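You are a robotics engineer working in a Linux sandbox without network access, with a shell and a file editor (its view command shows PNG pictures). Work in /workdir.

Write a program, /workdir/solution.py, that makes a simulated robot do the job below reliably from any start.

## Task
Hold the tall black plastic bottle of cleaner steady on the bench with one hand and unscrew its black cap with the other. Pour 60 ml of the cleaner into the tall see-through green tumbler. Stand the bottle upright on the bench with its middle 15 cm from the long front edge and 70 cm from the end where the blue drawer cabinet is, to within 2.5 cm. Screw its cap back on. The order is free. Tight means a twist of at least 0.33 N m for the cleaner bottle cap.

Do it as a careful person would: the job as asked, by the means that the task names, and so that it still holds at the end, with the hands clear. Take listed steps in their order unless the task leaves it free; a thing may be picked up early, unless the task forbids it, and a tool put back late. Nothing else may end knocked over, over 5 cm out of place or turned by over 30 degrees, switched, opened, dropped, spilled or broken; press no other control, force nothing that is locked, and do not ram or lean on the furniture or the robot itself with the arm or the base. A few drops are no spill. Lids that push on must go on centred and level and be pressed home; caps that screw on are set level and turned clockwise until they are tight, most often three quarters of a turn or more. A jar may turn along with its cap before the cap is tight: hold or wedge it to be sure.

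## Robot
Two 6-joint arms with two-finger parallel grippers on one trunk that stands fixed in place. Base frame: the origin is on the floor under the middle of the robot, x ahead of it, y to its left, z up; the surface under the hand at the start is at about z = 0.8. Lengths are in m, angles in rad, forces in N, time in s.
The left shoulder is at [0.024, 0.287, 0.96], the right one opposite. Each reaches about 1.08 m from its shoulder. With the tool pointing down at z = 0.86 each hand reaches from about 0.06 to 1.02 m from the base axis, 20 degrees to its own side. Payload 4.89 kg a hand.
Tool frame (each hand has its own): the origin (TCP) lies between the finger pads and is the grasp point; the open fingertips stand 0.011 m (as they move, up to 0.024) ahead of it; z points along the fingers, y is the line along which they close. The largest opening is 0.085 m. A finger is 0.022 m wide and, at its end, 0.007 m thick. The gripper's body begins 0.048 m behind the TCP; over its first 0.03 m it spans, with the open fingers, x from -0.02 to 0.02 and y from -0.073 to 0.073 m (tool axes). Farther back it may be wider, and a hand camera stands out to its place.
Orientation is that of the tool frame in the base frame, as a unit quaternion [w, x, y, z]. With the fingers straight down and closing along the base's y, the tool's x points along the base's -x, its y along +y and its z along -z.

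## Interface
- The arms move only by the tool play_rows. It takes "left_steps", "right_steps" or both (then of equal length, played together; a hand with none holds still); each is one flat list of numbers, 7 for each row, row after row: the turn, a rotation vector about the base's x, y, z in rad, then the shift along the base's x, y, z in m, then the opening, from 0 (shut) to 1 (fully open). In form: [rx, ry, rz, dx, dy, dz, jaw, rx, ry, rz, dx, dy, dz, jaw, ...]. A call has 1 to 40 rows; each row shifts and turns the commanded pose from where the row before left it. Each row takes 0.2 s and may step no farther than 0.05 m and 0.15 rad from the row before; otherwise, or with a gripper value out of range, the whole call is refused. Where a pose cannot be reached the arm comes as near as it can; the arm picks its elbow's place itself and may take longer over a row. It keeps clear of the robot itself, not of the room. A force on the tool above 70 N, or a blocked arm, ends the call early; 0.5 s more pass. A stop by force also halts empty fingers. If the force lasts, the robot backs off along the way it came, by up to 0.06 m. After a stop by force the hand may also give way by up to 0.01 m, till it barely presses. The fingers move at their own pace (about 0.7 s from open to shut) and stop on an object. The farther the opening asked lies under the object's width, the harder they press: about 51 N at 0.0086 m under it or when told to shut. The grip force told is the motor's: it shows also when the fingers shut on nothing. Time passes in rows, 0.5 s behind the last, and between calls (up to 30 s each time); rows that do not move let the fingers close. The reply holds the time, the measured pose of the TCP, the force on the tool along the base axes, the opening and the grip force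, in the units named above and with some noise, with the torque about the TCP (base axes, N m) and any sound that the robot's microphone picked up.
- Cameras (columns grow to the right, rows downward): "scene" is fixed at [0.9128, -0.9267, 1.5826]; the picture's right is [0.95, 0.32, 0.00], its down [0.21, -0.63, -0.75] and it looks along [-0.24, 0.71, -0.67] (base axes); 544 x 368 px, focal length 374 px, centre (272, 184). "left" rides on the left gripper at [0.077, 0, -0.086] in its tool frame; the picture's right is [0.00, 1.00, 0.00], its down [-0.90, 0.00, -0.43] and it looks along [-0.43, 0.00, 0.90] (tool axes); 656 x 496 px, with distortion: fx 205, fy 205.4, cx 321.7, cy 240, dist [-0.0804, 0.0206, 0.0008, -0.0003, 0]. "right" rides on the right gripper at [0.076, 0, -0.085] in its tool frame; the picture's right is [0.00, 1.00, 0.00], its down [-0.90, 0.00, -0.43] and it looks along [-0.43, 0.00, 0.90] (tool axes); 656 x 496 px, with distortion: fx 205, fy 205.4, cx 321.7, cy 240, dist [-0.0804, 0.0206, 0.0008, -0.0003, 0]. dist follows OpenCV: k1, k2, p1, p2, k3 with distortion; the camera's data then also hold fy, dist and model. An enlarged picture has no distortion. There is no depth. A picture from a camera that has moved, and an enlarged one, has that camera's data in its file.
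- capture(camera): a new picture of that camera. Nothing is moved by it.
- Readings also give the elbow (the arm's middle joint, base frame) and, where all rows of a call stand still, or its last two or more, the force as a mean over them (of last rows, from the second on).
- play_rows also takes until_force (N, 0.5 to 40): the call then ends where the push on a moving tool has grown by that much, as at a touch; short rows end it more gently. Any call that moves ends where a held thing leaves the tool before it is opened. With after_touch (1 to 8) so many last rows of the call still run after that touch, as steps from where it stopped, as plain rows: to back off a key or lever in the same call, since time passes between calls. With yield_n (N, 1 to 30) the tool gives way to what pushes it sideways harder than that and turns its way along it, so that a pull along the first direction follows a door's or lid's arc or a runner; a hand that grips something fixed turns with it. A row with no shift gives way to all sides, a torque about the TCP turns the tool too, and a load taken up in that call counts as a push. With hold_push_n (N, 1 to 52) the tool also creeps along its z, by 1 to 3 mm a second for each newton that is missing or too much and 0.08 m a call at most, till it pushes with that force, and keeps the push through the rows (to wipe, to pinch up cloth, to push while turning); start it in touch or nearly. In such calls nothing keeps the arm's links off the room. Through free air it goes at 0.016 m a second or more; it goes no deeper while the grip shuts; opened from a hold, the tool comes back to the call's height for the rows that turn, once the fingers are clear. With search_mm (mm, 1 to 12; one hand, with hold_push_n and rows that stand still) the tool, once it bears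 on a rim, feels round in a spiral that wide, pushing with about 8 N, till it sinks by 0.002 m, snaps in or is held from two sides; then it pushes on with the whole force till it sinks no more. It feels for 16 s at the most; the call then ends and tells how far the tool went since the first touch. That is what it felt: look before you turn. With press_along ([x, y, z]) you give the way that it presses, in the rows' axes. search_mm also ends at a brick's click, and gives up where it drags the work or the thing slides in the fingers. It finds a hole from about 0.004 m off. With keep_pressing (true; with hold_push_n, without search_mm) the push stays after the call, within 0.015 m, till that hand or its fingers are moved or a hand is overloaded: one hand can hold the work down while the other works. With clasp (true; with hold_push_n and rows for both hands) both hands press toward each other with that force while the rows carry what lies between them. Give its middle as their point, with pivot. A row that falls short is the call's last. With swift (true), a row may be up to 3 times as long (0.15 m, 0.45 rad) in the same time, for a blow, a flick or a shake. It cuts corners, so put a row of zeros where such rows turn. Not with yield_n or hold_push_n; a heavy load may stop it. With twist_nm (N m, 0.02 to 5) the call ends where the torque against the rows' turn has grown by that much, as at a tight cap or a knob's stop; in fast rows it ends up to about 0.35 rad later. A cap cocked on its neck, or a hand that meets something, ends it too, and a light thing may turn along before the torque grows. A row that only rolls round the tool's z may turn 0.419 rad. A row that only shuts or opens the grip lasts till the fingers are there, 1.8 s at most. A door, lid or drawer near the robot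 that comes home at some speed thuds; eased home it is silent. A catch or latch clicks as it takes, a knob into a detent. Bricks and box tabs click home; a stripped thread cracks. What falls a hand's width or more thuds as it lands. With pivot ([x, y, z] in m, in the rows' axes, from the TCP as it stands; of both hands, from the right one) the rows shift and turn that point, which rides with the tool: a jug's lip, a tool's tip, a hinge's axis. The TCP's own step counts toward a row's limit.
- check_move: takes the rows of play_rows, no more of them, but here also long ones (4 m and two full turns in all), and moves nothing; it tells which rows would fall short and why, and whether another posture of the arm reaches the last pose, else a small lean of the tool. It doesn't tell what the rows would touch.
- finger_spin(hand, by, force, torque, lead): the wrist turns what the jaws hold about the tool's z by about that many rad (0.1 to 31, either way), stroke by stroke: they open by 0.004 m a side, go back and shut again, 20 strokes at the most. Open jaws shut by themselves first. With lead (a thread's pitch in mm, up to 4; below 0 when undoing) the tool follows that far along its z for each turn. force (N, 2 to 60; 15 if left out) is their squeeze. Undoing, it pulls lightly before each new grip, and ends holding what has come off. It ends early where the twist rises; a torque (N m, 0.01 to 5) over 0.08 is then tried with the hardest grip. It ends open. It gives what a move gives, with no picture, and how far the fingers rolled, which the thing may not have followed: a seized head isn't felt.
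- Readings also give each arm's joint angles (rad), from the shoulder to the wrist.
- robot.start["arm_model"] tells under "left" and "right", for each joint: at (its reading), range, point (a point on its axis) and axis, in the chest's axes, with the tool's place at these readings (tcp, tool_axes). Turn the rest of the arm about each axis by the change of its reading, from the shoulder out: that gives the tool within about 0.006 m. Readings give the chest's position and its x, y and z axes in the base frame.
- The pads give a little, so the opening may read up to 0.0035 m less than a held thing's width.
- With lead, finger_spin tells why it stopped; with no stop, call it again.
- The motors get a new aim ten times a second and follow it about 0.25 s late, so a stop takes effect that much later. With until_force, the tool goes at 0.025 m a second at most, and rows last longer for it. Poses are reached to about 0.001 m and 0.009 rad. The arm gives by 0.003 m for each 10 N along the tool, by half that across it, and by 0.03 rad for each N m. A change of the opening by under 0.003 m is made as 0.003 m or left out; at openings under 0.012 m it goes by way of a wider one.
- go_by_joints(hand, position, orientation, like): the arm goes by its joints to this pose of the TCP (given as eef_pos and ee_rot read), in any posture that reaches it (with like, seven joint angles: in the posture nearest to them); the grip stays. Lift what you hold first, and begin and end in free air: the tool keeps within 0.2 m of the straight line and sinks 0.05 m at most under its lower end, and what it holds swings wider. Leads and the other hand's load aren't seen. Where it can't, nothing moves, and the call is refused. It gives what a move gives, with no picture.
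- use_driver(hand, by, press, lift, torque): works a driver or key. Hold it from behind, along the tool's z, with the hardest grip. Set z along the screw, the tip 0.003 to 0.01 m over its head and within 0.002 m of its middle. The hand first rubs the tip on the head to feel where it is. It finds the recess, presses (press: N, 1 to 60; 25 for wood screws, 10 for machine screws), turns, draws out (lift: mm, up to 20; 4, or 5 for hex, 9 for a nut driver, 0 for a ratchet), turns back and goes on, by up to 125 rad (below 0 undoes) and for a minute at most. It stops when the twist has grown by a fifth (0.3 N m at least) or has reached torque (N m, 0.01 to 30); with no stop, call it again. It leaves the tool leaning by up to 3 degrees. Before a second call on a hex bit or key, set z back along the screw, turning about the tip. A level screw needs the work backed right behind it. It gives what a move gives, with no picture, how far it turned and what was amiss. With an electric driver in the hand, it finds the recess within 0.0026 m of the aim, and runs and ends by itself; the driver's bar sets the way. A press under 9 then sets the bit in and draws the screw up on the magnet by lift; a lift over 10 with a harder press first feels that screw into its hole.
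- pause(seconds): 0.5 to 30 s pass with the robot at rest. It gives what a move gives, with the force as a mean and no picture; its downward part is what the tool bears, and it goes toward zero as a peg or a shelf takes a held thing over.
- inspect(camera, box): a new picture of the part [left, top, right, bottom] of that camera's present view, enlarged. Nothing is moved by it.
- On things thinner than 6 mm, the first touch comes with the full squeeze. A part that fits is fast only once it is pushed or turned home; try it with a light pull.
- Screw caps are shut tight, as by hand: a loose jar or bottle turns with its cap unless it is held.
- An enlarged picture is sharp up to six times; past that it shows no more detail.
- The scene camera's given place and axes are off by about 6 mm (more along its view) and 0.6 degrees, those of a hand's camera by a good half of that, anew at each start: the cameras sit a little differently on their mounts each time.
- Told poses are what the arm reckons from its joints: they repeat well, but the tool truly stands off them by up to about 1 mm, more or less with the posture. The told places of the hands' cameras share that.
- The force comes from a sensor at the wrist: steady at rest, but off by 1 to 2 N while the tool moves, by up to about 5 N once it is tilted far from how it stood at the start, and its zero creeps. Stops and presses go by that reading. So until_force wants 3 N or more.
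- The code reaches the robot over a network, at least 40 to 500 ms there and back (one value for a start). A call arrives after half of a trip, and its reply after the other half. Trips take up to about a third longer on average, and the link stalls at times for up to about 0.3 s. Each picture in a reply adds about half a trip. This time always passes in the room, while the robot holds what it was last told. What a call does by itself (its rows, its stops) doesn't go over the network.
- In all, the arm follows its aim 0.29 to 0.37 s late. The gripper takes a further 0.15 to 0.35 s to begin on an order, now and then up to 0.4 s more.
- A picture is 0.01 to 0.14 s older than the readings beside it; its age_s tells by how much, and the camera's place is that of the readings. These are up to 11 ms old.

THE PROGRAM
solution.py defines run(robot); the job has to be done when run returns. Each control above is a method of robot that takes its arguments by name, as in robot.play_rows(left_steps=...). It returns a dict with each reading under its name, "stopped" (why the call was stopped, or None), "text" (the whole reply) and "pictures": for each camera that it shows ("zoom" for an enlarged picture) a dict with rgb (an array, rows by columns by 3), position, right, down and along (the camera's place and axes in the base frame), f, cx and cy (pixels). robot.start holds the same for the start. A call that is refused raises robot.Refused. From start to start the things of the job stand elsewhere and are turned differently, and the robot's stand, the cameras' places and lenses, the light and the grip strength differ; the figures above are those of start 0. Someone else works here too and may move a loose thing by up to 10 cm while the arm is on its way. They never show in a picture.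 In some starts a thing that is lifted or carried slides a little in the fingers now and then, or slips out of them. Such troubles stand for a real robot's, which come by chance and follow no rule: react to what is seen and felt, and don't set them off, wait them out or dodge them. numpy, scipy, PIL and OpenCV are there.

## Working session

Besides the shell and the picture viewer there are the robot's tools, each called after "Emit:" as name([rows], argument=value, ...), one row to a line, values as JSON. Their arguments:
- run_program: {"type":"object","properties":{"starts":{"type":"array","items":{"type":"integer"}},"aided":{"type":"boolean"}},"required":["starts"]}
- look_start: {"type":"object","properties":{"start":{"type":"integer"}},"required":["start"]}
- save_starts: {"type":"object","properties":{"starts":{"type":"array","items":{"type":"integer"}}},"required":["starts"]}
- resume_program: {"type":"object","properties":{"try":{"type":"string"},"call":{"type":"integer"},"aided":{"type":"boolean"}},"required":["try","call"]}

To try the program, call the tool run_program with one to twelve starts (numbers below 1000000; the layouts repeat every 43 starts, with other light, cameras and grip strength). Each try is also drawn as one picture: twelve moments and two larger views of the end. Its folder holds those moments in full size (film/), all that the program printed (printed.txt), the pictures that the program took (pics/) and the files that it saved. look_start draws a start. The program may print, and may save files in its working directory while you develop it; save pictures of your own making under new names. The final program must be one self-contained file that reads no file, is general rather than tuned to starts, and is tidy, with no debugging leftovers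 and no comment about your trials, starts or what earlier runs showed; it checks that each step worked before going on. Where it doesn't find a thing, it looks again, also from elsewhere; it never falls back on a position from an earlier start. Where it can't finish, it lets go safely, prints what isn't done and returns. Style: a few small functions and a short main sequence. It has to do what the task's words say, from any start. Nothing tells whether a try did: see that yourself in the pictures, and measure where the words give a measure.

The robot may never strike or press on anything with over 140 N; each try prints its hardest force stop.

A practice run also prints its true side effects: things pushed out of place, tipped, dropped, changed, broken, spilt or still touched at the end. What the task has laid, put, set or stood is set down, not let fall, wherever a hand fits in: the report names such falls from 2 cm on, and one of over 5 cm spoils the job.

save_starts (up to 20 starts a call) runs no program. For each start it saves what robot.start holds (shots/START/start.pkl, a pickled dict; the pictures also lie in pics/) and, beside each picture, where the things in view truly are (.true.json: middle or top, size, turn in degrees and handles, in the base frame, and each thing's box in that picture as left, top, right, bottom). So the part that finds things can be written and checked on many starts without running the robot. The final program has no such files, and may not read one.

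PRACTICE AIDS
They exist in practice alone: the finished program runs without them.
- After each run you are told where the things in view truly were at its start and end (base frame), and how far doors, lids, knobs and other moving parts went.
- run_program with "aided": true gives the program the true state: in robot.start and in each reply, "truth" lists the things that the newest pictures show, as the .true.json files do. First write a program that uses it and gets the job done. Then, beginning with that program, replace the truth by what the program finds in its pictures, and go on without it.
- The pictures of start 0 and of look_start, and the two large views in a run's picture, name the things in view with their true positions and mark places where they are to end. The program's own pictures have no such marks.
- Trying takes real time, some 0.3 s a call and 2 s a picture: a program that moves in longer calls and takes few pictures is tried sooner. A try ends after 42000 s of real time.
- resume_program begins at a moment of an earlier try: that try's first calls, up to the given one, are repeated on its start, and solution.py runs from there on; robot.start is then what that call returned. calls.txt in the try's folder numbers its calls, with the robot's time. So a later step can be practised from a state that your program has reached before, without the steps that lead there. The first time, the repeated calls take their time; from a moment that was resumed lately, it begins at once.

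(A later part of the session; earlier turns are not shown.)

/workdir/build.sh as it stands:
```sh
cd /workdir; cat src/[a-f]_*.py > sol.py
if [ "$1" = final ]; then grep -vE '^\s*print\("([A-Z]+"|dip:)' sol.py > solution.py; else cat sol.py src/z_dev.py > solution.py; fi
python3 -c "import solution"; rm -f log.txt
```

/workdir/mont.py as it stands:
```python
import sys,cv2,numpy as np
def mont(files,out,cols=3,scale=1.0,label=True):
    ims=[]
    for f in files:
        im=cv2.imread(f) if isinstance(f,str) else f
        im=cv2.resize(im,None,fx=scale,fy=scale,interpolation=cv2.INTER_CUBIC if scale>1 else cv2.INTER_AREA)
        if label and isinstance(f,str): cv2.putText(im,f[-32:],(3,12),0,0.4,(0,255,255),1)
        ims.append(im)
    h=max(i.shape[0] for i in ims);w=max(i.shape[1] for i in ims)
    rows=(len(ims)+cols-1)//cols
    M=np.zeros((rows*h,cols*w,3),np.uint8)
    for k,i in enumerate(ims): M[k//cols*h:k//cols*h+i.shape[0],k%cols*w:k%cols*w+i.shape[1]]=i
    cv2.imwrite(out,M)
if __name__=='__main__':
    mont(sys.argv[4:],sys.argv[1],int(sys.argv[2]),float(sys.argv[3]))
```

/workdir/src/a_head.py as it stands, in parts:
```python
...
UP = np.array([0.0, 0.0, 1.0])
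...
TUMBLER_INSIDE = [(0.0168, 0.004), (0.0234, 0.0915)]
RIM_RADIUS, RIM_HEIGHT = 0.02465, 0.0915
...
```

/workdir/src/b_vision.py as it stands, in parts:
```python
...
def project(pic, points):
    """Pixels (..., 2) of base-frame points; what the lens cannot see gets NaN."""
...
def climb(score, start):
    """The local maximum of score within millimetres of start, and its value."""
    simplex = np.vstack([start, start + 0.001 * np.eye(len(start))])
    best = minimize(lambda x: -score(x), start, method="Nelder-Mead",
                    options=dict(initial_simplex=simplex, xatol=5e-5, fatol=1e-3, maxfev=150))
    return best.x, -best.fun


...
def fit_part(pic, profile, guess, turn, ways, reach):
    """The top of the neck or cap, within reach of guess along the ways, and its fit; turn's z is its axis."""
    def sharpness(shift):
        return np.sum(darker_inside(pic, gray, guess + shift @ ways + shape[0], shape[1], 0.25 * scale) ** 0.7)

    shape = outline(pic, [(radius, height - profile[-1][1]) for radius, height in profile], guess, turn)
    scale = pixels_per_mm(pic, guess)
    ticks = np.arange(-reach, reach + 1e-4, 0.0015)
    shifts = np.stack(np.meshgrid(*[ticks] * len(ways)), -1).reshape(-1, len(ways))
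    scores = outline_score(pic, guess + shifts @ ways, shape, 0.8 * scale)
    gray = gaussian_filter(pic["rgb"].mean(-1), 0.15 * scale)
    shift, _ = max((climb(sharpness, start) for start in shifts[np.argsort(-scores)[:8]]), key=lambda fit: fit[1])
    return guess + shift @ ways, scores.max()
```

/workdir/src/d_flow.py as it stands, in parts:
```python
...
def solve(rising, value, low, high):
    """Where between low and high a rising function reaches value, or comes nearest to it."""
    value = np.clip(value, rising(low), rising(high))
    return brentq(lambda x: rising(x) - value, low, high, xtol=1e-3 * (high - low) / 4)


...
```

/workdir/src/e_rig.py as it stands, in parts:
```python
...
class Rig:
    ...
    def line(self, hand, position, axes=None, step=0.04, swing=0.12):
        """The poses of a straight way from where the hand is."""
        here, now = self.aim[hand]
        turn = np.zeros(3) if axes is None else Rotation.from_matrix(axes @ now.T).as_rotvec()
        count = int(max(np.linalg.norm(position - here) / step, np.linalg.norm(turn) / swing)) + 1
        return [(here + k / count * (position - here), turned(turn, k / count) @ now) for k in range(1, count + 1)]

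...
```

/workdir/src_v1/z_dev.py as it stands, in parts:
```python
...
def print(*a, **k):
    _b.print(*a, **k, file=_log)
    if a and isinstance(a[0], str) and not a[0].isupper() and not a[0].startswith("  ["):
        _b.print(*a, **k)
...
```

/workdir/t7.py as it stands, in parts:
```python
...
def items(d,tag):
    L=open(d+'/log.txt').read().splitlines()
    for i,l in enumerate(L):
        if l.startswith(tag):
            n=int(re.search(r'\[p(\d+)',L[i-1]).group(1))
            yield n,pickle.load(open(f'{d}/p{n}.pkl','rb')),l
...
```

```bash
cd /workdir; cat t12.py; cat pk.py; cat t7.py; ls runs; ls runs/*017* | head -30
```

```text
from t7 import *
import time
for s in (0,3,4,5,6,7,8):
    d=f'runs/017_start{s}';out=[]
    its=list(items(d,'MOUTH'))
    for n,(p,r),l in [its[0],its[3],its[-2]]:
        here,ax=pose(r);true=T(r,'cleaner bottle')+0.0825*ax[:,0];t=time.time()
        m,sc=fit_part(p,NECK,here+ax@[0.09,0,0.002],ax[:,[1,2,0]],np.eye(3),0.018)
        out.append(np.r_[(m-true)@ax*1000,sc*100])
    print(s,*out,round(time.time()-t,2))
for V,w in ((240,35),(190,35),(160,24),(140,4),(320,35),(100,35)):
    rest=min(tilt_for(V,0)-0.12,1.35);t=time.time();T_=plan_dip(V,rest,w);print(V,w,np.degrees(T_[[0,1,2,3]]),len(T_),round(outflow(V,T_),1),np.abs(np.diff(T_)).max().round(3),round(lip_height(rest),4),round(lip_height(T_.max()),4),round(time.time()-t,2))
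import pickle,sys,cv2,numpy as np
from mont import mont
def load(d,n): return pickle.load(open(f'{d}/{n}.pkl','rb'))
if __name__=='__main__':
    d=sys.argv[4];ims=[]
    for n in sys.argv[5:]:
        im=np.ascontiguousarray(load(d,n)[0]['rgb'][:,:,::-1]);cv2.putText(im,n,(3,22),0,0.8,(0,255,255),2);ims.append(im)
    mont(ims,sys.argv[1],int(sys.argv[2]),float(sys.argv[3]))
def rectify(p,c,top=0.91,bot=0.79,hw=0.04,res=0.0002):
    """view on the vertical plane through the axis c facing the camera"""
    d=np.array([c[0],c[1],0])-[p['position'][0],p['position'][1],0];d/=np.linalg.norm(d);r=np.array([d[1],-d[0],0])
    U,Z=np.meshgrid(np.arange(-hw,hw,res),np.arange(top,bot,-res))
    X=np.array([c[0],c[1],0])+U[...,None]*r+Z[...,None]*np.array([0,0,1.])
    from lib0 import project
    uv=project(p,X.reshape(-1,3)).reshape(U.shape+(2,)).astype(np.float32)
    return cv2.remap(p['rgb'],uv[...,0],uv[...,1],cv2.INTER_LINEAR)
from sol import *
import glob,re,pickle,sys
np.set_printoptions(precision=1,suppress=True,linewidth=200)
def pose(r,h='left'):
    return np.array(r[h+'_eef_pos']),Rotation.from_quat(np.roll(r[h+'_ee_rot'],-1)).as_matrix()
def items(d,tag):
    L=open(d+'/log.txt').read().splitlines()
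    for i,l in enumerate(L):
        if l.startswith(tag):
            n=int(re.search(r'\[p(\d+)',L[i-1]).group(1))
            yield n,pickle.load(open(f'{d}/p{n}.pkl','rb')),l
def T(r,name): return [np.array(t['centre']) for t in r['truth'] if t['name']==name][0]
def neck2(pic,guess,turn):
    neck = [(radius, height - NECK[1][1]) for radius, height in NECK]
    points, normals = outline(pic, neck, guess, turn)
    scale = pixels_per_mm(pic,guess)
    gray=gaussian_filter(pic['rgb'].astype(np.float32).mean(-1),0.15*scale)
    def score(m):
        px=project(pic,m+points)
        return np.nan_to_num(sample(gray,px+0.25*scale*normals)-sample(gray,px-0.25*scale*normals)).clip(0,None).__pow__(0.7).mean()
    best=max((climb(score,guess+k*(guess-pic['position']),[0.001]*3) for k in (0,-0.05,-0.1)),key=lambda b:b[1])
    return best
if __name__=='__main__':
  for s in (0,3,5,6,7,8):
    d=f'runs/017_start{s}'
    out=[]
    for n,(p,r),l in list(items(d,'MOUTH'))[:4]:
        here,ax=pose(r);true=T(r,'cleaner bottle')+0.0825*ax[:,0]
        m,sc=fit_neck(p,here+ax@MOUTH,ax[:,[1,2,0]])
        m2,_=neck2(p,m,ax[:,[1,2,0]])
        out.append(np.r_[(m-true)@ax,(m2-true)@ax]*1000)
    print(s,'upright',out[0],'tilted',out[3])
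    for n,(p,r),l in list(items(d,'NEAR'))[:3]:
        here,ax=pose(r);true=T(r,'rinse tumbler')+0.046*UP
        m,sc=fit_rim(p,spot_rims(p,true,0.02,1)[0])
        print('    rim',(m-true)@ax*1000,round(sc,2),end='')
    print()
002_start1
005_start0
006_start0
007_start0
008_start0
009_start0
010_start0
011_start0
012_start0
012_start1
012_start2
013_start0
013_start1
013_start2
014_start1
015_start1
016_start1
017_start0
017_start3
017_start4
017_start5
017_start6
017_start7
017_start8
017_start9
018_start9
019_start9
runs/017_start0:
calls.txt
film
film.png
log.txt
p10.pkl
p105.pkl
p106.pkl
p109.pkl
p110.pkl
p112.pkl
p113.pkl
p115.pkl
p116.pkl
p119.pkl
p121.pkl
p122.pkl
p124.pkl
p125.pkl
p127.pkl
p128.pkl
p13.pkl
p133.pkl
p136.pkl
p138.pkl
p139.pkl
p141.pkl
p142.pkl
p144.pkl
p145.pkl
```

```bash
cd /workdir; python3 - <<'E'
import re
p='src/b_vision.py'; s=open(p).read()
old=s[s.index('    shift, _ = max((climb(sharpness, start) for start in shifts[np.argsort(-scores)[:8]])'):]
new='''    best, sight = shifts[np.argsort(-scores)[:4]], ways @ (guess - pic["position"])
    starts = [*best, *(best[0] + part * sight for part in (-0.15, -0.1, -0.05, 0.05))]
    shift, _ = max((climb(sharpness, start) for start in starts), key=lambda fit: fit[1])
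    return guess + shift @ ways, scores.max()

'''
open(p,'w').write(s.replace(old,new))
E
sh build.sh; python3 t12.py | head -7
```

```text
0 [-1.7  0.5 -0.9 79.9] [-0.5  0.7 -1.3 78.8] [-0.4  1.3 -0.9 79.1] 0.3
3 [ 3.1 -1.8 -4.9 78.7] [ 2.4 -1.7 -5.9 87.4] [ 2.5 -2.1 -6.  86.4] 0.32
4 [ 0.3  1.3  2.  83. ] [-1.2  0.7 -5.5 71.8] [ 0.7 -0.1 -6.8 62.9] 0.28
5 [-3.9  1.3  5.5 82.8] [-3.3  0.7  4.9 78.9] [-3.5 -0.3  4.7 80.5] 0.29
6 [-1.8  2.   4.6 82.6] [-1.8  1.1  2.6 82.3] [-1.6  1.   2.7 81.6] 0.28
7 [-3.9  0.3 -1.4 79.7] [-4.1 -0.9 -2.4 78.4] [-3.7  0.1 -2.1 78.1] 0.3
8 [-2.4 -0.1  3.4 80.7] [-2.5  0.3  2.4 80.5] [-2.1  0.1  1.4 79.9] 0.26
```

Emit:
run_program(starts=[0,4,9], aided=true)

```text
start 0: the program ran to its end; ended at 327 s after 140 calls; force stops 0; side effects: none; picture: runs/020_start0/film.png
truly, at the start (base frame, m): cleaner bottle middle [0.579, -0.015, 0.882], turned -36.0 degrees; rinse tumbler middle [0.947, 0.118, 0.846], turned -90.0 degrees; front bench strip top [0.53, -0.05, 0.8], turned -90.0 degrees; cleaner bottle cap middle [0.579, -0.015, 0.962], turned -36.0 degrees; airbrush handle middle [0.757, 0.024, 0.806], turned -6.0 degrees; air valve middle [0.786, 0.069, 0.806], turned 51.0 degrees; needle case middle [0.834, 0.144, 0.808], turned 69.0 degrees; airbrush body middle [0.806, 0.003, 0.808], turned 101.0 degrees; needle guide middle [0.829, 0.061, 0.803], turned -174.0 degrees
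truly, at the end (base frame, m): cleaner bottle middle [0.542, -0.148, 0.882], turned -37.0 degrees; rinse tumbler middle [0.947, 0.118, 0.846], turned -90.0 degrees; front bench strip top [0.53, -0.05, 0.8], turned -90.0 degrees; cleaner bottle cap middle [0.542, -0.148, 0.962], turned -38.0 degrees; airbrush handle middle [0.757, 0.024, 0.806], turned -6.0 degrees; big cleaning brush middle [0.789, -0.13, 0.804], turned -4.0 degrees; airbrush body middle [0.806, 0.003, 0.808], turned 101.0 degrees; small plastic cup middle [0.817, -0.052, 0.816], turned -90.0 degrees; air valve middle [0.786, 0.069, 0.806], turned 51.0 degrees; paper towel middle [0.825, -0.032, 0.803], its own corners [[0.7, 0.106, 0.8], [0.697, -0.148, 0.8], [0.949, -0.177, 0.8], [0.944, 0.09, 0.833]], 100% lying open; wooden clay tool middle [0.824, -0.199, 0.805], turned -94.0 degrees; needle guide middle [0.829, 0.061, 0.803], turned -174.0 degrees; blue paintbrush middle [0.839, -0.136, 0.803], turned -58.0 degrees; steel pick middle [0.831, -0.217, 0.803], turned -85.0 degrees; sculpting spatula middle [0.839, -0.228, 0.802], turned -84.0 degrees; airbrush needle middle [0.87, 0.019, 0.801], turned 4.0 degrees
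truly, parts that move: turntable plate turns from 0 (shut) to 360 (open) degrees: 0 at the start, 0 to 0 on the way, 0 at the end; pliers handle turns from 0 (shut) to 28 (open) degrees: -0 at the start, -0 to -0 on the way, -0 at the end; spray trigger slides from 0 (shut) to 3 (open) mm: -0 at the start, -0 to -0 on the way, -0 at the end; regulator knob turns from 0 (shut) to 280 (open) degrees: 0 at the start, 0 to 0 on the way, 0 at the end
dip: volume 262 expected 35.0 level 21.71156075843105
dip: volume 220 expected 35.0 level 56.63386561978939
Poured 57 ml.
Done.

start 4: the program ran to its end; ended at 305 s after 137 calls; force stops 0; side effects: none; picture: runs/020_start4/film.png
truly, at the start (base frame, m): cleaner bottle middle [0.599, -0.034, 0.882], turned -101.0 degrees; rinse tumbler middle [0.947, 0.069, 0.846], turned -90.0 degrees; front bench strip top [0.53, -0.1, 0.8], turned -90.0 degrees; cleaner bottle cap middle [0.599, -0.034, 0.962], turned -101.0 degrees
truly, at the end (base frame, m): cleaner bottle middle [0.533, -0.191, 0.882], turned -96.0 degrees; rinse tumbler middle [0.947, 0.069, 0.846], turned -90.0 degrees; front bench strip top [0.53, -0.1, 0.8], turned -90.0 degrees; cleaner bottle cap middle [0.533, -0.191, 0.962], turned -100.0 degrees; airbrush handle middle [0.757, -0.026, 0.806], turned -6.0 degrees; big cleaning brush middle [0.789, -0.18, 0.804], turned -4.0 degrees; small cleaning brush middle [0.774, -0.167, 0.803], turned -51.0 degrees; airbrush body middle [0.806, -0.047, 0.808], turned 101.0 degrees; air valve middle [0.786, 0.019, 0.806], turned 51.0 degrees; small plastic cup middle [0.817, -0.102, 0.816], turned -90.0 degrees; spring guide middle [0.806, 0.003, 0.805], turned 9.0 degrees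; paper towel middle [0.825, -0.081, 0.803], its own corners [[0.7, 0.056, 0.8], [0.697, -0.198, 0.8], [0.949, -0.227, 0.8], [0.944, 0.04, 0.833]], 100% lying open; needle guide middle [0.829, 0.011, 0.803], turned -174.0 degrees; wooden clay tool middle [0.824, -0.249, 0.805], turned -94.0 degrees; blue paintbrush middle [0.839, -0.186, 0.803], turned -58.0 degrees; steel pick middle [0.831, -0.267, 0.803], turned -85.0 degrees
truly, parts that move: turntable plate turns from 0 (shut) to 360 (open) degrees: 0 at the start, 0 to 0 on the way, 0 at the end; spray trigger slides from 0 (shut) to 3 (open) mm: -0 at the start, -0 to -0 on the way, -0 at the end; regulator knob turns from 0 (shut) to 280 (open) degrees: 0 at the start, 0 to 0 on the way, 0 at the end; pliers handle turns from 0 (shut) to 28 (open) degrees: -0 at the start, -0 to -0 on the way, -0 at the end; compressor power key slides from 0 (shut) to 2 (open) mm: -0 at the start, -0 to -0 on the way, -0 at the end
dip: volume 182 expected 35.0 level 35.92884925817793
dip: volume 147 expected 23.1 level 57.440347009979156
Poured 57 ml.
Done.

start 9: the program ran to its end; ended at 323 s after 146 calls; force stops 0; side effects: none; picture: runs/020_start9/film.png
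truly, at the start (base frame, m): cleaner bottle middle [0.494, 0.089, 0.882], turned -121.0 degrees; rinse tumbler middle [0.897, 0.219, 0.846], turned -90.0 degrees; front bench strip top [0.48, 0.05, 0.8], turned -90.0 degrees; cleaner bottle cap middle [0.494, 0.089, 0.962], turned -121.0 degrees
truly, at the end (base frame, m): cleaner bottle middle [0.484, -0.052, 0.882], turned -131.0 degrees; rinse tumbler middle [0.897, 0.219, 0.846], turned -90.0 degrees; front bench strip top [0.48, 0.05, 0.8], turned -90.0 degrees; cleaner bottle cap middle [0.484, -0.052, 0.962], turned -124.0 degrees; airbrush handle middle [0.707, 0.124, 0.806], turned -6.0 degrees; big cleaning brush middle [0.739, -0.03, 0.804], turned -4.0 degrees; small cleaning brush middle [0.724, -0.017, 0.803], turned -51.0 degrees; airbrush body middle [0.756, 0.103, 0.808], turned 101.0 degrees; small plastic cup middle [0.767, 0.048, 0.816], turned -90.0 degrees; air valve middle [0.736, 0.169, 0.806], turned 51.0 degrees; spring guide middle [0.756, 0.153, 0.805], turned 9.0 degrees; paper towel middle [0.775, 0.069, 0.803], its own corners [[0.65, 0.206, 0.8], [0.647, -0.048, 0.8], [0.899, -0.077, 0.8], [0.894, 0.19, 0.833]], 100% lying open; wooden clay tool middle [0.774, -0.099, 0.805], turned -94.0 degrees; needle guide middle [0.779, 0.161, 0.803], turned -174.0 degrees; blue paintbrush middle [0.789, -0.036, 0.803], turned -58.0 degrees; steel pick middle [0.781, -0.117, 0.803], turned -85.0 degrees
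truly, parts that move: turntable plate turns from 0 (shut) to 360 (open) degrees: 0 at the start, 0 to 0 on the way, 0 at the end; regulator knob turns from 0 (shut) to 280 (open) degrees: 0 at the start, 0 to 0 on the way, 0 at the end; spray trigger slides from 0 (shut) to 3 (open) mm: -0 at the start, -0 to -0 on the way, -0 at the end; pliers handle turns from 0 (shut) to 28 (open) degrees: -0 at the start, -0 to -0 on the way, -0 at the end
dip: volume 214 expected 35.0 level 49.79120228023418
dip: volume 184 expected 9.2 level 60.97602424293635
Poured 61 ml.
Done.
```

```bash
cd /workdir; for s in 0 4 9; do echo "=== $s"; grep -v '^  \[p' runs/020_start$s/log.txt | cut -c1-230; done
```

```text
=== 0
EDGES (array([0.9999, 0.0116]), np.float64(0.387661812811966)) (array([-0.0116,  0.9999]), np.float64(-0.8472316736218013))
EDGES (array([0.9998, 0.0203]), np.float64(0.38119300769185627)) (array([-0.0203,  0.9998]), np.float64(-0.855370949430729))
MIDDLE (array([0.9999, 0.0105]), np.float64(0.39005888261317334))
GOAL [ 0.5416 -0.1444  0.8   ]
RIM [0.9456 0.1216 0.8915] [0.9459 0.1199 0.8904] 0.9768187403678894 0.06843996
FOUND [ 0.578 -0.019  0.8  ] 0.55805963 [ 0.5775 -0.015   0.8   ] 0.5915838
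BOTTLE [ 0.579 -0.016  0.8  ] 0.39069012
BOTTLE [ 0.5755 -0.012   0.8   ] 0.4325782
ERROR [-0.0006  0.0028  0.    ]
LOAD right -0.28750000000000003 0.30456594797624154
BOTTLE [ 0.5765 -0.0137  0.8   ] 0.3842222
BOTTLE [ 0.5745 -0.0147  0.8   ] 0.34281307
LOAD right 2.7916666666666665 0.3277660073216189
  [77 t=100.0 play_rows stopped: stopped in row 8 (right hand): the force on the tool changed by as much as was asked; the commanded pose now lies on the row's line, as far along as the tool got]
SET [ 0.5414 -0.1452  0.9769] 261.8803941556235
BOTTLE [ 0.5401 -0.1439  0.8   ] 0.33082217
  [86 t=156.9 finger_spin stopped: it has come off its thread and is still held]
SPIN it has come off its thread and is still held -8.552 [ 0.5404 -0.1475  0.987 ] 0.0321 0.0648
PART neck [ 0.5409 -0.1478  0.964 ] [ 0.0001 -0.0018 -0.0014] 0.7960228
MOUTH [ 0.0886  0.0009 -0.0094]
LEFTERROR [-0.001   0.0014  0.0037]
RIM [0.9479 0.1239 0.8915] [0.9412 0.1246 0.8946] 0.8696258664131165 0.14838059
PART neck [0.9335 0.12   0.9978] [-0.0022  0.0023 -0.0004] 0.75357825
MOUTH [ 0.0899 -0.0004 -0.0142]
NEAR [0.9439 0.1231 0.8921] 0.6506248712539673
PART neck [0.938  0.1151 0.9559] [-0.0003 -0.0001  0.0001] 0.7757289
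MOUTH [ 0.0897 -0.0002 -0.0144]
NEAR [0.944  0.1228 0.8926] 0.8991203308105469
LEVEL 21.283360952099535 0.24519943 [0.944  0.1228 0.8926] [-0.0002 -0.0004 -0.0002]
LEVEL 21.71156075843105 0.4239398 [0.944  0.1228 0.8926] [-0.001  -0.0017 -0.0002]
DIP [np.float64(261.9), [1.3033, 1.4074, 1.5116, 1.5116, 1.5116, 1.5116, 1.5116, 1.5116, 1.5116, 1.5116, 1.5116, 1.5116, 1.5116, 1.5116, 1.5116, 1.5116, 1.5116, 1.5116, 1.5116, 1.4074, 1.3033], np.float64(35.0), np.float64(21.7115
dip: volume 262 expected 35.0 level 21.71156075843105
PART neck [0.9381 0.1158 0.9958] [ 0.0003 -0.0003  0.0002] 0.75677305
MOUTH [ 0.0898  0.     -0.014 ]
NEAR [0.9437 0.1237 0.8926] 0.5959755182266235
PART neck [0.9377 0.1176 0.9559] [-0.0003  0.0001 -0.0003] 0.76856774
MOUTH [ 0.0896 -0.0002 -0.0143]
NEAR [0.944  0.1229 0.8924] 0.8300633430480957
LEVEL 56.63386561978939 0.606975 [0.944  0.1229 0.8924] [-0.0001 -0.0002  0.0002]
DIP [np.float64(220.2), [1.3033, 1.4316, 1.5598, 1.5598, 1.5598, 1.5598, 1.5598, 1.5598, 1.5598, 1.5598, 1.5598, 1.5598, 1.5598, 1.5598, 1.5598, 1.5598, 1.5598, 1.5598, 1.5598, 1.4316, 1.3033], np.float64(35.0), np.float64(56.6338
dip: volume 220 expected 35.0 level 56.63386561978939
Poured 57 ml.
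  [125 t=252.2 play_rows stopped: stopped in row 19 (left hand): the force on the tool changed by as much as was asked; the commanded pose now lies on the row's line, as far along as the tool got]
PART neck [ 0.5412 -0.1444  0.9653] [-0.001   0.002  -0.0004] 0.7824123
STAND [ 0.0008 -0.0022  0.0007]
PART cap [ 0.5242 -0.2149  1.0079] [-0.0019 -0.0012  0.0007] 0.5997933
  [131 t=274.6 play_rows stopped: stopped in row 6 (right hand): it sank and bears again, or is held from two sides; the commanded pose is now the measured one]
SEATED [-0.0025 -0.003   0.0051] [-0.0019 -0.0012  0.0007]
  [134 t=318.0 finger_spin stopped: the twist at the wrist rose to the torque asked for]
SPIN the twist at the wrist rose to the torque asked for 6.126 [ 0.5409 -0.1473  0.9777] 0.0481 0.0651
  [138 t=323.7 play_rows stopped: stopped in row 2 (left hand): the force on the tool changed by as much as was asked; the commanded pose now lies on the row's line, as far along as the tool got]
Done.
=== 4
EDGES (array([0.9999, 0.0134]), np.float64(0.3784417684955579)) (array([-0.0134,  0.9999]), np.float64(-0.9030186505352689))
EDGES (array([0.9998, 0.0218]), np.float64(0.3707267772977925)) (array([-0.0218,  0.9998]), np.float64(-0.9080280958929958))
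MIDDLE (array([0.9999, 0.0133]), np.float64(0.3820494642581805))
GOAL [ 0.5347 -0.1964  0.8   ]
RIM [0.9527 0.0656 0.8915] [0.9491 0.0675 0.894 ] 0.9707727432250977 0.08216673
FOUND [ 0.597  -0.0315  0.8   ] 0.79988056 [ 0.5975 -0.0325  0.8   ] 0.7390338
BOTTLE [ 0.602 -0.034  0.8  ] 0.47950643
BOTTLE [ 0.5965 -0.034   0.8   ] 0.6314796
ERROR [0.0017 0.0024 0.    ]
LOAD right 0.28750000000000003 0.38547859862773187
BOTTLE [ 0.5998 -0.0346  0.8   ] 0.64480835
BOTTLE [ 0.6003 -0.0351  0.8   ] 0.6105909
LOAD right 2.5833333333333335 0.42295258468165065
  [77 t=88.1 play_rows stopped: stopped in row 8 (right hand): the force on the tool changed by as much as was asked; the commanded pose now lies on the row's line, as far along as the tool got]
SET [ 0.535  -0.1972  0.9771] 182.0299014610941
BOTTLE [ 0.5362 -0.1964  0.8   ] 0.64286554
  [86 t=144.4 finger_spin stopped: it has come off its thread and is still held]
SPIN it has come off its thread and is still held -8.552 [ 0.5358 -0.1956  0.9869] 0.032 0.064
PART neck [ 0.536 -0.198  0.966] [-0.0004  0.0005  0.0009] 0.81453526
MOUTH [ 0.0909  0.     -0.0116]
LEFTERROR [0.001  0.001  0.0012]
RIM [0.9571 0.0655 0.8915] [0.9442 0.0684 0.898 ] 0.8706281781196594 0.19419071
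PART neck [0.9357 0.065  0.9976] [-0.0027  0.0021 -0.0014] 0.8164399
MOUTH [ 0.0892 -0.0013 -0.0144]
NEAR [0.9468 0.0675 0.8921] 0.5855070948600769
PART neck [0.9413 0.0617 0.9539] [-0.0003  0.0001  0.0003] 0.827816
MOUTH [ 0.0892 -0.001  -0.0147]
NEAR [0.9463 0.0672 0.8921] 0.8237189650535583
LEVEL 35.92884925817793 0.38741857 [0.9463 0.0672 0.8921] [0.     0.     0.0008]
DIP [np.float64(182.0), [1.35, 1.4775, 1.6051, 1.6051, 1.6051, 1.6051, 1.6051, 1.6051, 1.6051, 1.6051, 1.6051, 1.6051, 1.6051, 1.6051, 1.6051, 1.6051, 1.6051, 1.6051, 1.6051, 1.4775, 1.35], np.float64(35.0), np.float64(35.92884925
dip: volume 182 expected 35.0 level 35.92884925817793
PART neck [0.9394 0.0627 0.9936] [ 0.     -0.0002 -0.0002] 0.8202031
MOUTH [ 0.089  -0.0012 -0.0146]
NEAR [0.947  0.0672 0.8918] 0.5612970590591431
PART neck [0.94   0.0632 0.953 ] [ 0.0002 -0.0001  0.    ] 0.8178247
MOUTH [ 0.0891 -0.0012 -0.0144]
NEAR [0.9467 0.067  0.892 ] 0.8541494011878967
LEVEL 57.440347009979156 0.7113082 [0.9467 0.067  0.892 ] [0.    0.    0.001]
DIP [np.float64(147.4), [1.35, 1.4465, 1.543, 1.6394, 1.6394, 1.6394, 1.6394, 1.6394, 1.6394, 1.6394, 1.6394, 1.6394, 1.6394, 1.6394, 1.543, 1.4465, 1.35], np.float64(23.1), np.float64(57.440347009979156)]
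dip: volume 147 expected 23.1 level 57.440347009979156
Poured 57 ml.
  [122 t=228.2 play_rows stopped: stopped in row 19 (left hand): the force on the tool changed by as much as was asked; the commanded pose now lies on the row's line, as far along as the tool got]
PART neck [ 0.5327 -0.1922  0.965 ] [-0.0008  0.0019 -0.0004] 0.82492405
STAND [-0.0008  0.0023  0.0004]
PART cap [ 0.5163 -0.2616  1.0074] [-0.0007 -0.0005 -0.0003] 0.5285363
SEATED [-0.0024 -0.0006  0.0031] [-0.0007 -0.0005 -0.0003]
  [131 t=296.4 finger_spin stopped: the twist at the wrist rose to the torque asked for]
SPIN the twist at the wrist rose to the torque asked for 6.126 [ 0.5335 -0.1914  0.9749] 0.0476 0.0624
  [135 t=301.8 play_rows stopped: stopped in row 3 (left hand): the force on the tool changed by as much as was asked; the commanded pose now lies on the row's line, as far along as the tool got]
Done.
=== 9
EDGES (array([1.  , 0.01]), np.float64(0.33170496309771674)) (array([-0.01,  1.  ]), np.float64(-0.756032009007556))
MIDDLE (array([1.    , 0.0085]), np.float64(0.33339811660126933))
GOAL [ 0.4839 -0.0512  0.8   ]
RIM [0.8999 0.2168 0.8915] [0.8948 0.2181 0.8968] 0.9749700427055359 0.046034098
FOUND [0.4925 0.0835 0.8   ] 0.7218259 [0.492  0.0845 0.8   ] 0.654503
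BOTTLE [0.4905 0.092  0.8   ] 0.44072947
BOTTLE [0.493 0.086 0.8  ] 0.5608429
ERROR [ 0.0018 -0.003   0.    ]
LOAD right 0.19166666666666665 0.306752705321766
BOTTLE [0.4939 0.0895 0.8   ] 0.5274499
BOTTLE [0.4939 0.089  0.8   ] 0.46927193
LOAD right 2.804166666666667 0.3634088224331135
  [75 t=96.9 play_rows stopped: stopped in row 8 (right hand): the force on the tool changed by as much as was asked; the commanded pose now lies on the row's line, as far along as the tool got]
SET [ 0.4844 -0.0522  0.9764] 214.309887869521
BOTTLE [ 0.4849 -0.0522  0.8   ] 0.51053154
  [84 t=153.4 finger_spin stopped: it has come off its thread and is still held]
SPIN it has come off its thread and is still held -8.901 [ 0.4848 -0.0524  0.9866] 0.032 0.064
PART neck [ 0.4837 -0.0497  0.9687] [-0.0018  0.004   0.0037] 0.7518469
MOUTH [ 0.0937 -0.0006 -0.0153]
LEFTERROR [ 0.0037 -0.0004 -0.0027]
RIM [0.8968 0.2181 0.8915] [0.8935 0.2186 0.8929] 0.8628355860710144 0.18300167
PART neck [0.8853 0.2129 0.9931] [-0.0032  0.0027  0.0004] 0.9060472
MOUTH [ 0.0897  0.0005 -0.0151]
NEAR [0.897  0.2175 0.8903] 0.499898761510849
PART neck [0.892  0.209  0.9494] [ 0.     -0.0001 -0.0003] 0.926701
MOUTH [ 0.0896  0.0002 -0.015 ]
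NEAR [0.8954 0.2194 0.8923] 0.5905693173408508
LEVEL 49.79120228023418 0.6936526 [0.8954 0.2194 0.8923] [0.0001 0.0002 0.    ]
DIP [np.float64(214.3), [1.35, 1.4583, 1.5666, 1.5666, 1.5666, 1.5666, 1.5666, 1.5666, 1.5666, 1.5666, 1.5666, 1.5666, 1.5666, 1.5666, 1.5666, 1.5666, 1.5666, 1.5666, 1.5666, 1.4583, 1.35], np.float64(35.0), np.float64(49.79120228
dip: volume 214 expected 35.0 level 49.79120228023418
PART neck [0.8893 0.2116 0.9924] [-0.      0.     -0.0002] 0.9209657
MOUTH [ 0.0895  0.0001 -0.0151]
NEAR [0.8962 0.2184 0.8909] 0.4787983000278473
PART neck [0.89   0.2112 0.9508] [-0.      0.0003  0.0005] 0.9025845
MOUTH [ 0.0898  0.0005 -0.0152]
NEAR [0.8957 0.2195 0.8921] 0.5671212673187256
LEVEL 60.97602424293635 0.7542986 [0.8957 0.2195 0.8921] [0.0001 0.0002 0.0002]
DIP [np.float64(184.4), [1.35, 1.4666, 1.5831, 1.5831, 1.5831, 1.5831, 1.5831, 1.4666, 1.35], np.float64(9.2), np.float64(60.97602424293635)]
dip: volume 184 expected 9.2 level 60.97602424293635
Poured 61 ml.
  [120 t=239.5 play_rows stopped: stopped in row 18 (left hand): the force on the tool changed by as much as was asked; the commanded pose now lies on the row's line, as far along as the tool got]
PART neck [ 0.4812 -0.0503  0.9652] [-0.0027  0.0043 -0.0005] 0.76956725
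STAND [ 0.     -0.0034  0.0007]
PART neck [ 0.4824 -0.0521  0.965 ] [-0.0015  0.0025  0.    ] 0.6780436
  [131 t=258.9 play_rows stopped: stopped in row 6 (left hand): the force on the tool changed by as much as was asked; the commanded pose now lies on the row's line, as far along as the tool got]
PART neck [ 0.484  -0.0507  0.9649] [-0.0002  0.0011  0.0002] 0.74849355
STAND [ 0.0006 -0.0007 -0.0003]
PART cap [ 0.4698 -0.119   1.0103] [0.0007 0.0005 0.0028] 0.37843925
  [137 t=271.3 play_rows stopped: stopped in row 6 (right hand): it sank and bears again, or is held from two sides; the commanded pose is now the measured one]
SEATED [-0.0005 -0.0012  0.0042] [0.0007 0.0005 0.0028]
  [140 t=314.1 finger_spin stopped: the twist at the wrist rose to the torque asked for]
SPIN the twist at the wrist rose to the torque asked for 5.952 [ 0.4828 -0.0521  0.9774] 0.0476 0.0624
  [144 t=319.7 play_rows stopped: stopped in row 2 (left hand): the force on the tool changed by as much as was asked; the commanded pose now lies on the row's line, as far along as the tool got]
Done.
```

View /workdir/runs/020_start4/film.png

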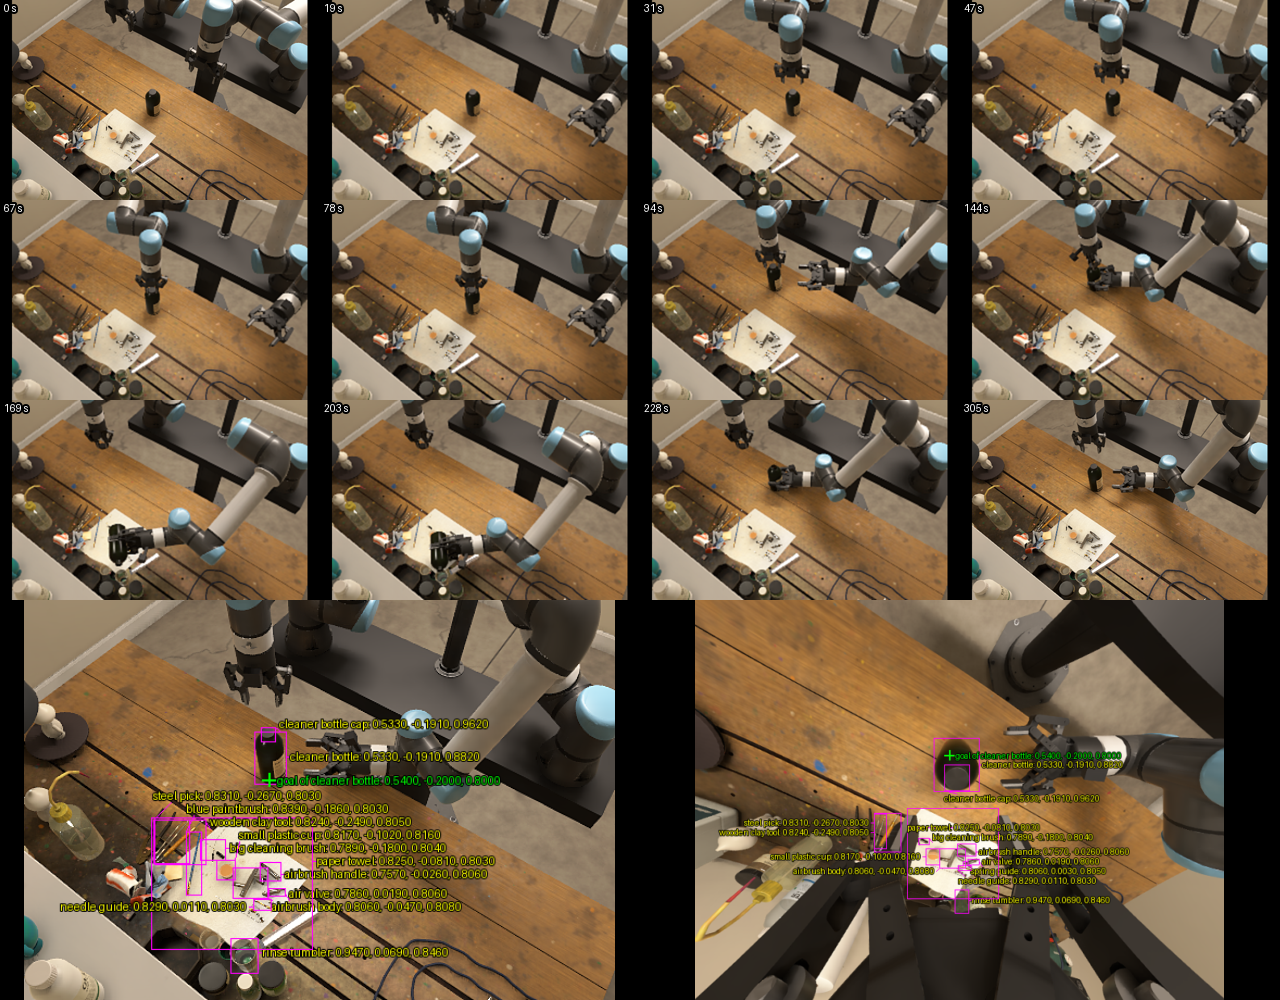

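```bash
cd /workdir; python3 - <<'E'
from t7 import *
d='runs/020_start0'
for n,(p,r),l in list(items(d,'LEVEL'))[-1:]:
    for t in r['truth']:
        if 'tumbler' in t['name'] or 'cleaner' in t['name']: print(t)
E
cat t9.py; for s in 0 4 9; do grep -B1 '^LEVEL' runs/020_start$s/log.txt | grep '\[p' | cut -c1-20; done
```

```text
{'name': 'cleaner bottle', 'centre': [0.73, 0.144, 0.914], 'size': [0.068, 0.068, 0.165], 'yaw': -40.0, 'tilt': 75, 'foot_top_z': [0.851, 0.978]}
{'name': 'rinse tumbler', 'centre': [0.947, 0.118, 0.846], 'size': [0.049, 0.049, 0.092], 'yaw': -90.0, 'tilt': 0, 'foot_top_z': [0.8, 0.892]}
{'name': 'cleaner bottle cap', 'centre': [0.54, -0.325, 0.991], 'size': [0.032, 0.032, 0.013], 'yaw': -38.0, 'tilt': 1, 'foot_top_z': [0.984, 0.997]}
from t7 import *
from mont import mont
ims=[]
for s,k in ((7,0),(7,3),(8,2)):
    d=f'runs/017_start{s}'
    n,(p,r),l=list(items(d,'LEVEL'))[k]
    pn,rn=pickle.load(open(f'{d}/p{n-3}.pkl','rb'))
    true=T(rn,'rinse tumbler')+0.046*UP
    rim,q=fit_rim(pn,spot_rims(pn,true,0.02,1)[0]); rf=align_rim(p,rim)
    if k==0:
      for pic,c in ((p,rf),(pn,rim)):
        sc=pixels_per_mm(pic,c);L=logs(pic,0.25*sc);gray=L[1]-L[0]
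        def disc(c,r):
            px=project(pic,c+circle(r,120));o=0.4*sc*ring_normals(px)
            return np.tanh(np.nan_to_num(sample(gray,px-o)-sample(gray,px+o))/0.1).mean()
        hs=np.arange(0.07,0.094,0.0002);rs=np.arange(0.005,0.018,0.0002)
        S=np.array([[disc(c-h*UP,rr) for rr in rs] for h in hs]);i,j=np.unravel_index(S.argmax(),S.shape);print('floor disc drop',hs[i],rs[j],S.max())
    dd=rf-p['position'];dd[2]=0;dd/=np.linalg.norm(dd);rr=np.array([dd[1],-dd[0],0])
    U,Z=np.meshgrid(np.arange(-0.03,0.03,0.000125),np.arange(0.008,-0.104,-0.000125))
    uv=project(p,rf+U[...,None]*rr+Z[...,None]*UP).astype(np.float32)
    im=cv2.remap(p['rgb'][:,:,::-1],uv[...,0],uv[...,1],cv2.INTER_CUBIC)
    im=(255*(im/255.)**0.7).astype(np.uint8)
    for z in range(0,101,10):
        for u in (-25,-20,-15,15,20,25): cv2.circle(im,(int((u+30)*8),int((z+8)*8)),2,(0,0,255),-1)
    ims.append(im)
mont(ims,'v/a.png',3,1.0)
  [p106 t=203.8 left
  [p109 t=209.5 left
  [p121 t=236.5 left
  [p106 t=189.5 left
  [p118 t=213.1 left
  [p104 t=200.3 left
  [p116 t=223.9 left
```

```bash
cd /workdir; cat > lv.py <<'E'
"""lv.py out rundirs... : last gauge picture of each run, rectified, with the 60 ml ring (yellow ticks) and the reading"""
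from t7 import *
from mont import mont
import re
ims=[]
for d in sys.argv[2:]:
    its=list(items(d,'LEVEL'))
    if not its: continue
    n,(p,r),l=its[-1]
    nums=[float(x) for x in re.findall(r'-?\d+\.?\d*(?:e-?\d+)?',l)]
    ml,score,rim=nums[0],nums[1],np.array(nums[2:5])+np.array(nums[5:8])
    dd=rim-p['position'];dd[2]=0;dd/=np.linalg.norm(dd);rr=np.array([dd[1],-dd[0],0])
    res=0.00025
    U,Z=np.meshgrid(np.arange(-0.032,0.032,res),np.arange(0.012,-0.1,-res))
    uv=project(p,rim+U[...,None]*rr+Z[...,None]*UP).astype(np.float32)
    im=cv2.remap(p['rgb'][:,:,::-1],uv[...,0],uv[...,1],cv2.INTER_CUBIC)
    im=(255*(im/255.)**0.7).astype(np.uint8)
    for v in (50,60,70):
        dep=solve(millilitres,v,0.01,0.085); z=dep+TUMBLER_INSIDE[0][1]-RIM_HEIGHT
        y=int((0.012-z)/res)
        for x0 in (0,im.shape[1]-22): cv2.line(im,(x0,y),(x0+22,y),(0,255,255) if v==60 else (0,0,255),1)
    cv2.putText(im,f"{d.split('start')[-1]}: {ml:.1f} ({score:.2f})",(3,440),0,0.6,(255,255,255),2)
    ims.append(im)
mont(ims,sys.argv[1],min(6,len(ims)),1.0)
E
python3 lv.py v/a.png runs/020_*
```

```text
(no output)
```

View /workdir/v/a.png

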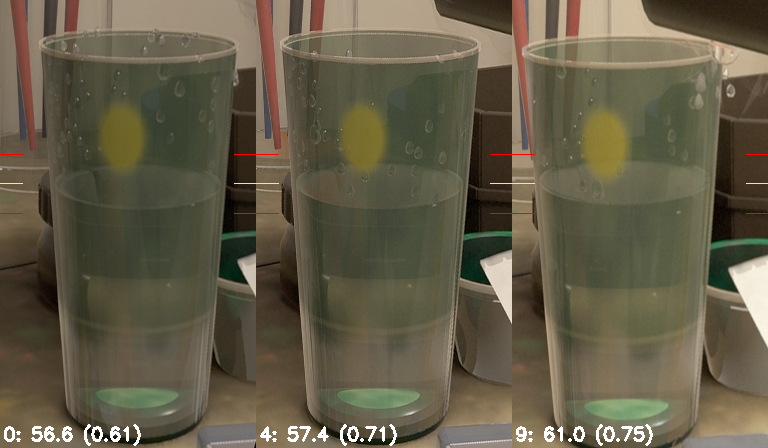

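```bash
cd /workdir; python3 pk.py v/a.png 2 1.0 runs/020_start9 p104 p116 p113 p112 2>&1 | tail -1; grep '\[p1[01]' runs/020_start9/log.txt | cut -c1-200; ls runs/020_start9/film
```

```text
FileNotFoundError: [Errno 2] No such file or directory: 'runs/020_start9/p113.pkl'
  [p104 t=200.3 left {' bottle': ([0.68, 0.241, 0.914], 77), 'tumbler': ([0.897, 0.219, 0.846], 0), 'tle cap': ([0.485, -0.232, 0.993], 1)}]
  [p106 t=204.7 left {' bottle': ([0.833, 0.155, 0.974], 77), 'tumbler': ([0.897, 0.219, 0.846], 0), 'tle cap': ([0.485, -0.232, 0.993], 1)}]
  [p107 t=204.7 left {' bottle': ([0.833, 0.155, 0.974], 77), 'tumbler': ([0.897, 0.219, 0.846], 0), 'tle cap': ([0.485, -0.232, 0.993], 1)}]
  [p109 t=207.3 left {' bottle': ([0.834, 0.154, 0.933], 77), 'tumbler': ([0.897, 0.219, 0.846], 0), 'tle cap': ([0.485, -0.232, 0.993], 1)}]
  [p110 t=207.3 left {' bottle': ([0.834, 0.154, 0.933], 77), 'tumbler': ([0.897, 0.219, 0.846], 0), 'tle cap': ([0.485, -0.232, 0.993], 1)}]
  [p116 t=223.9 left {' bottle': ([0.679, 0.242, 0.914], 77), 'tumbler': ([0.897, 0.219, 0.846], 0), 'tle cap': ([0.485, -0.232, 0.993], 1)}]
00_0s.png
01_17s.png
02_36s.png
03_51s.png
04_71s.png
05_87s.png
06_97s.png
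07_153s.png
08_180s.png
09_213s.png
10_252s.png
11_323s.png
```

```bash
cd /workdir; python3 pk.py v/a.png 2 1.0 runs/020_start9 p104 p116 p110 p109 2>&1 | tail -1
```

```text
(no output)
```

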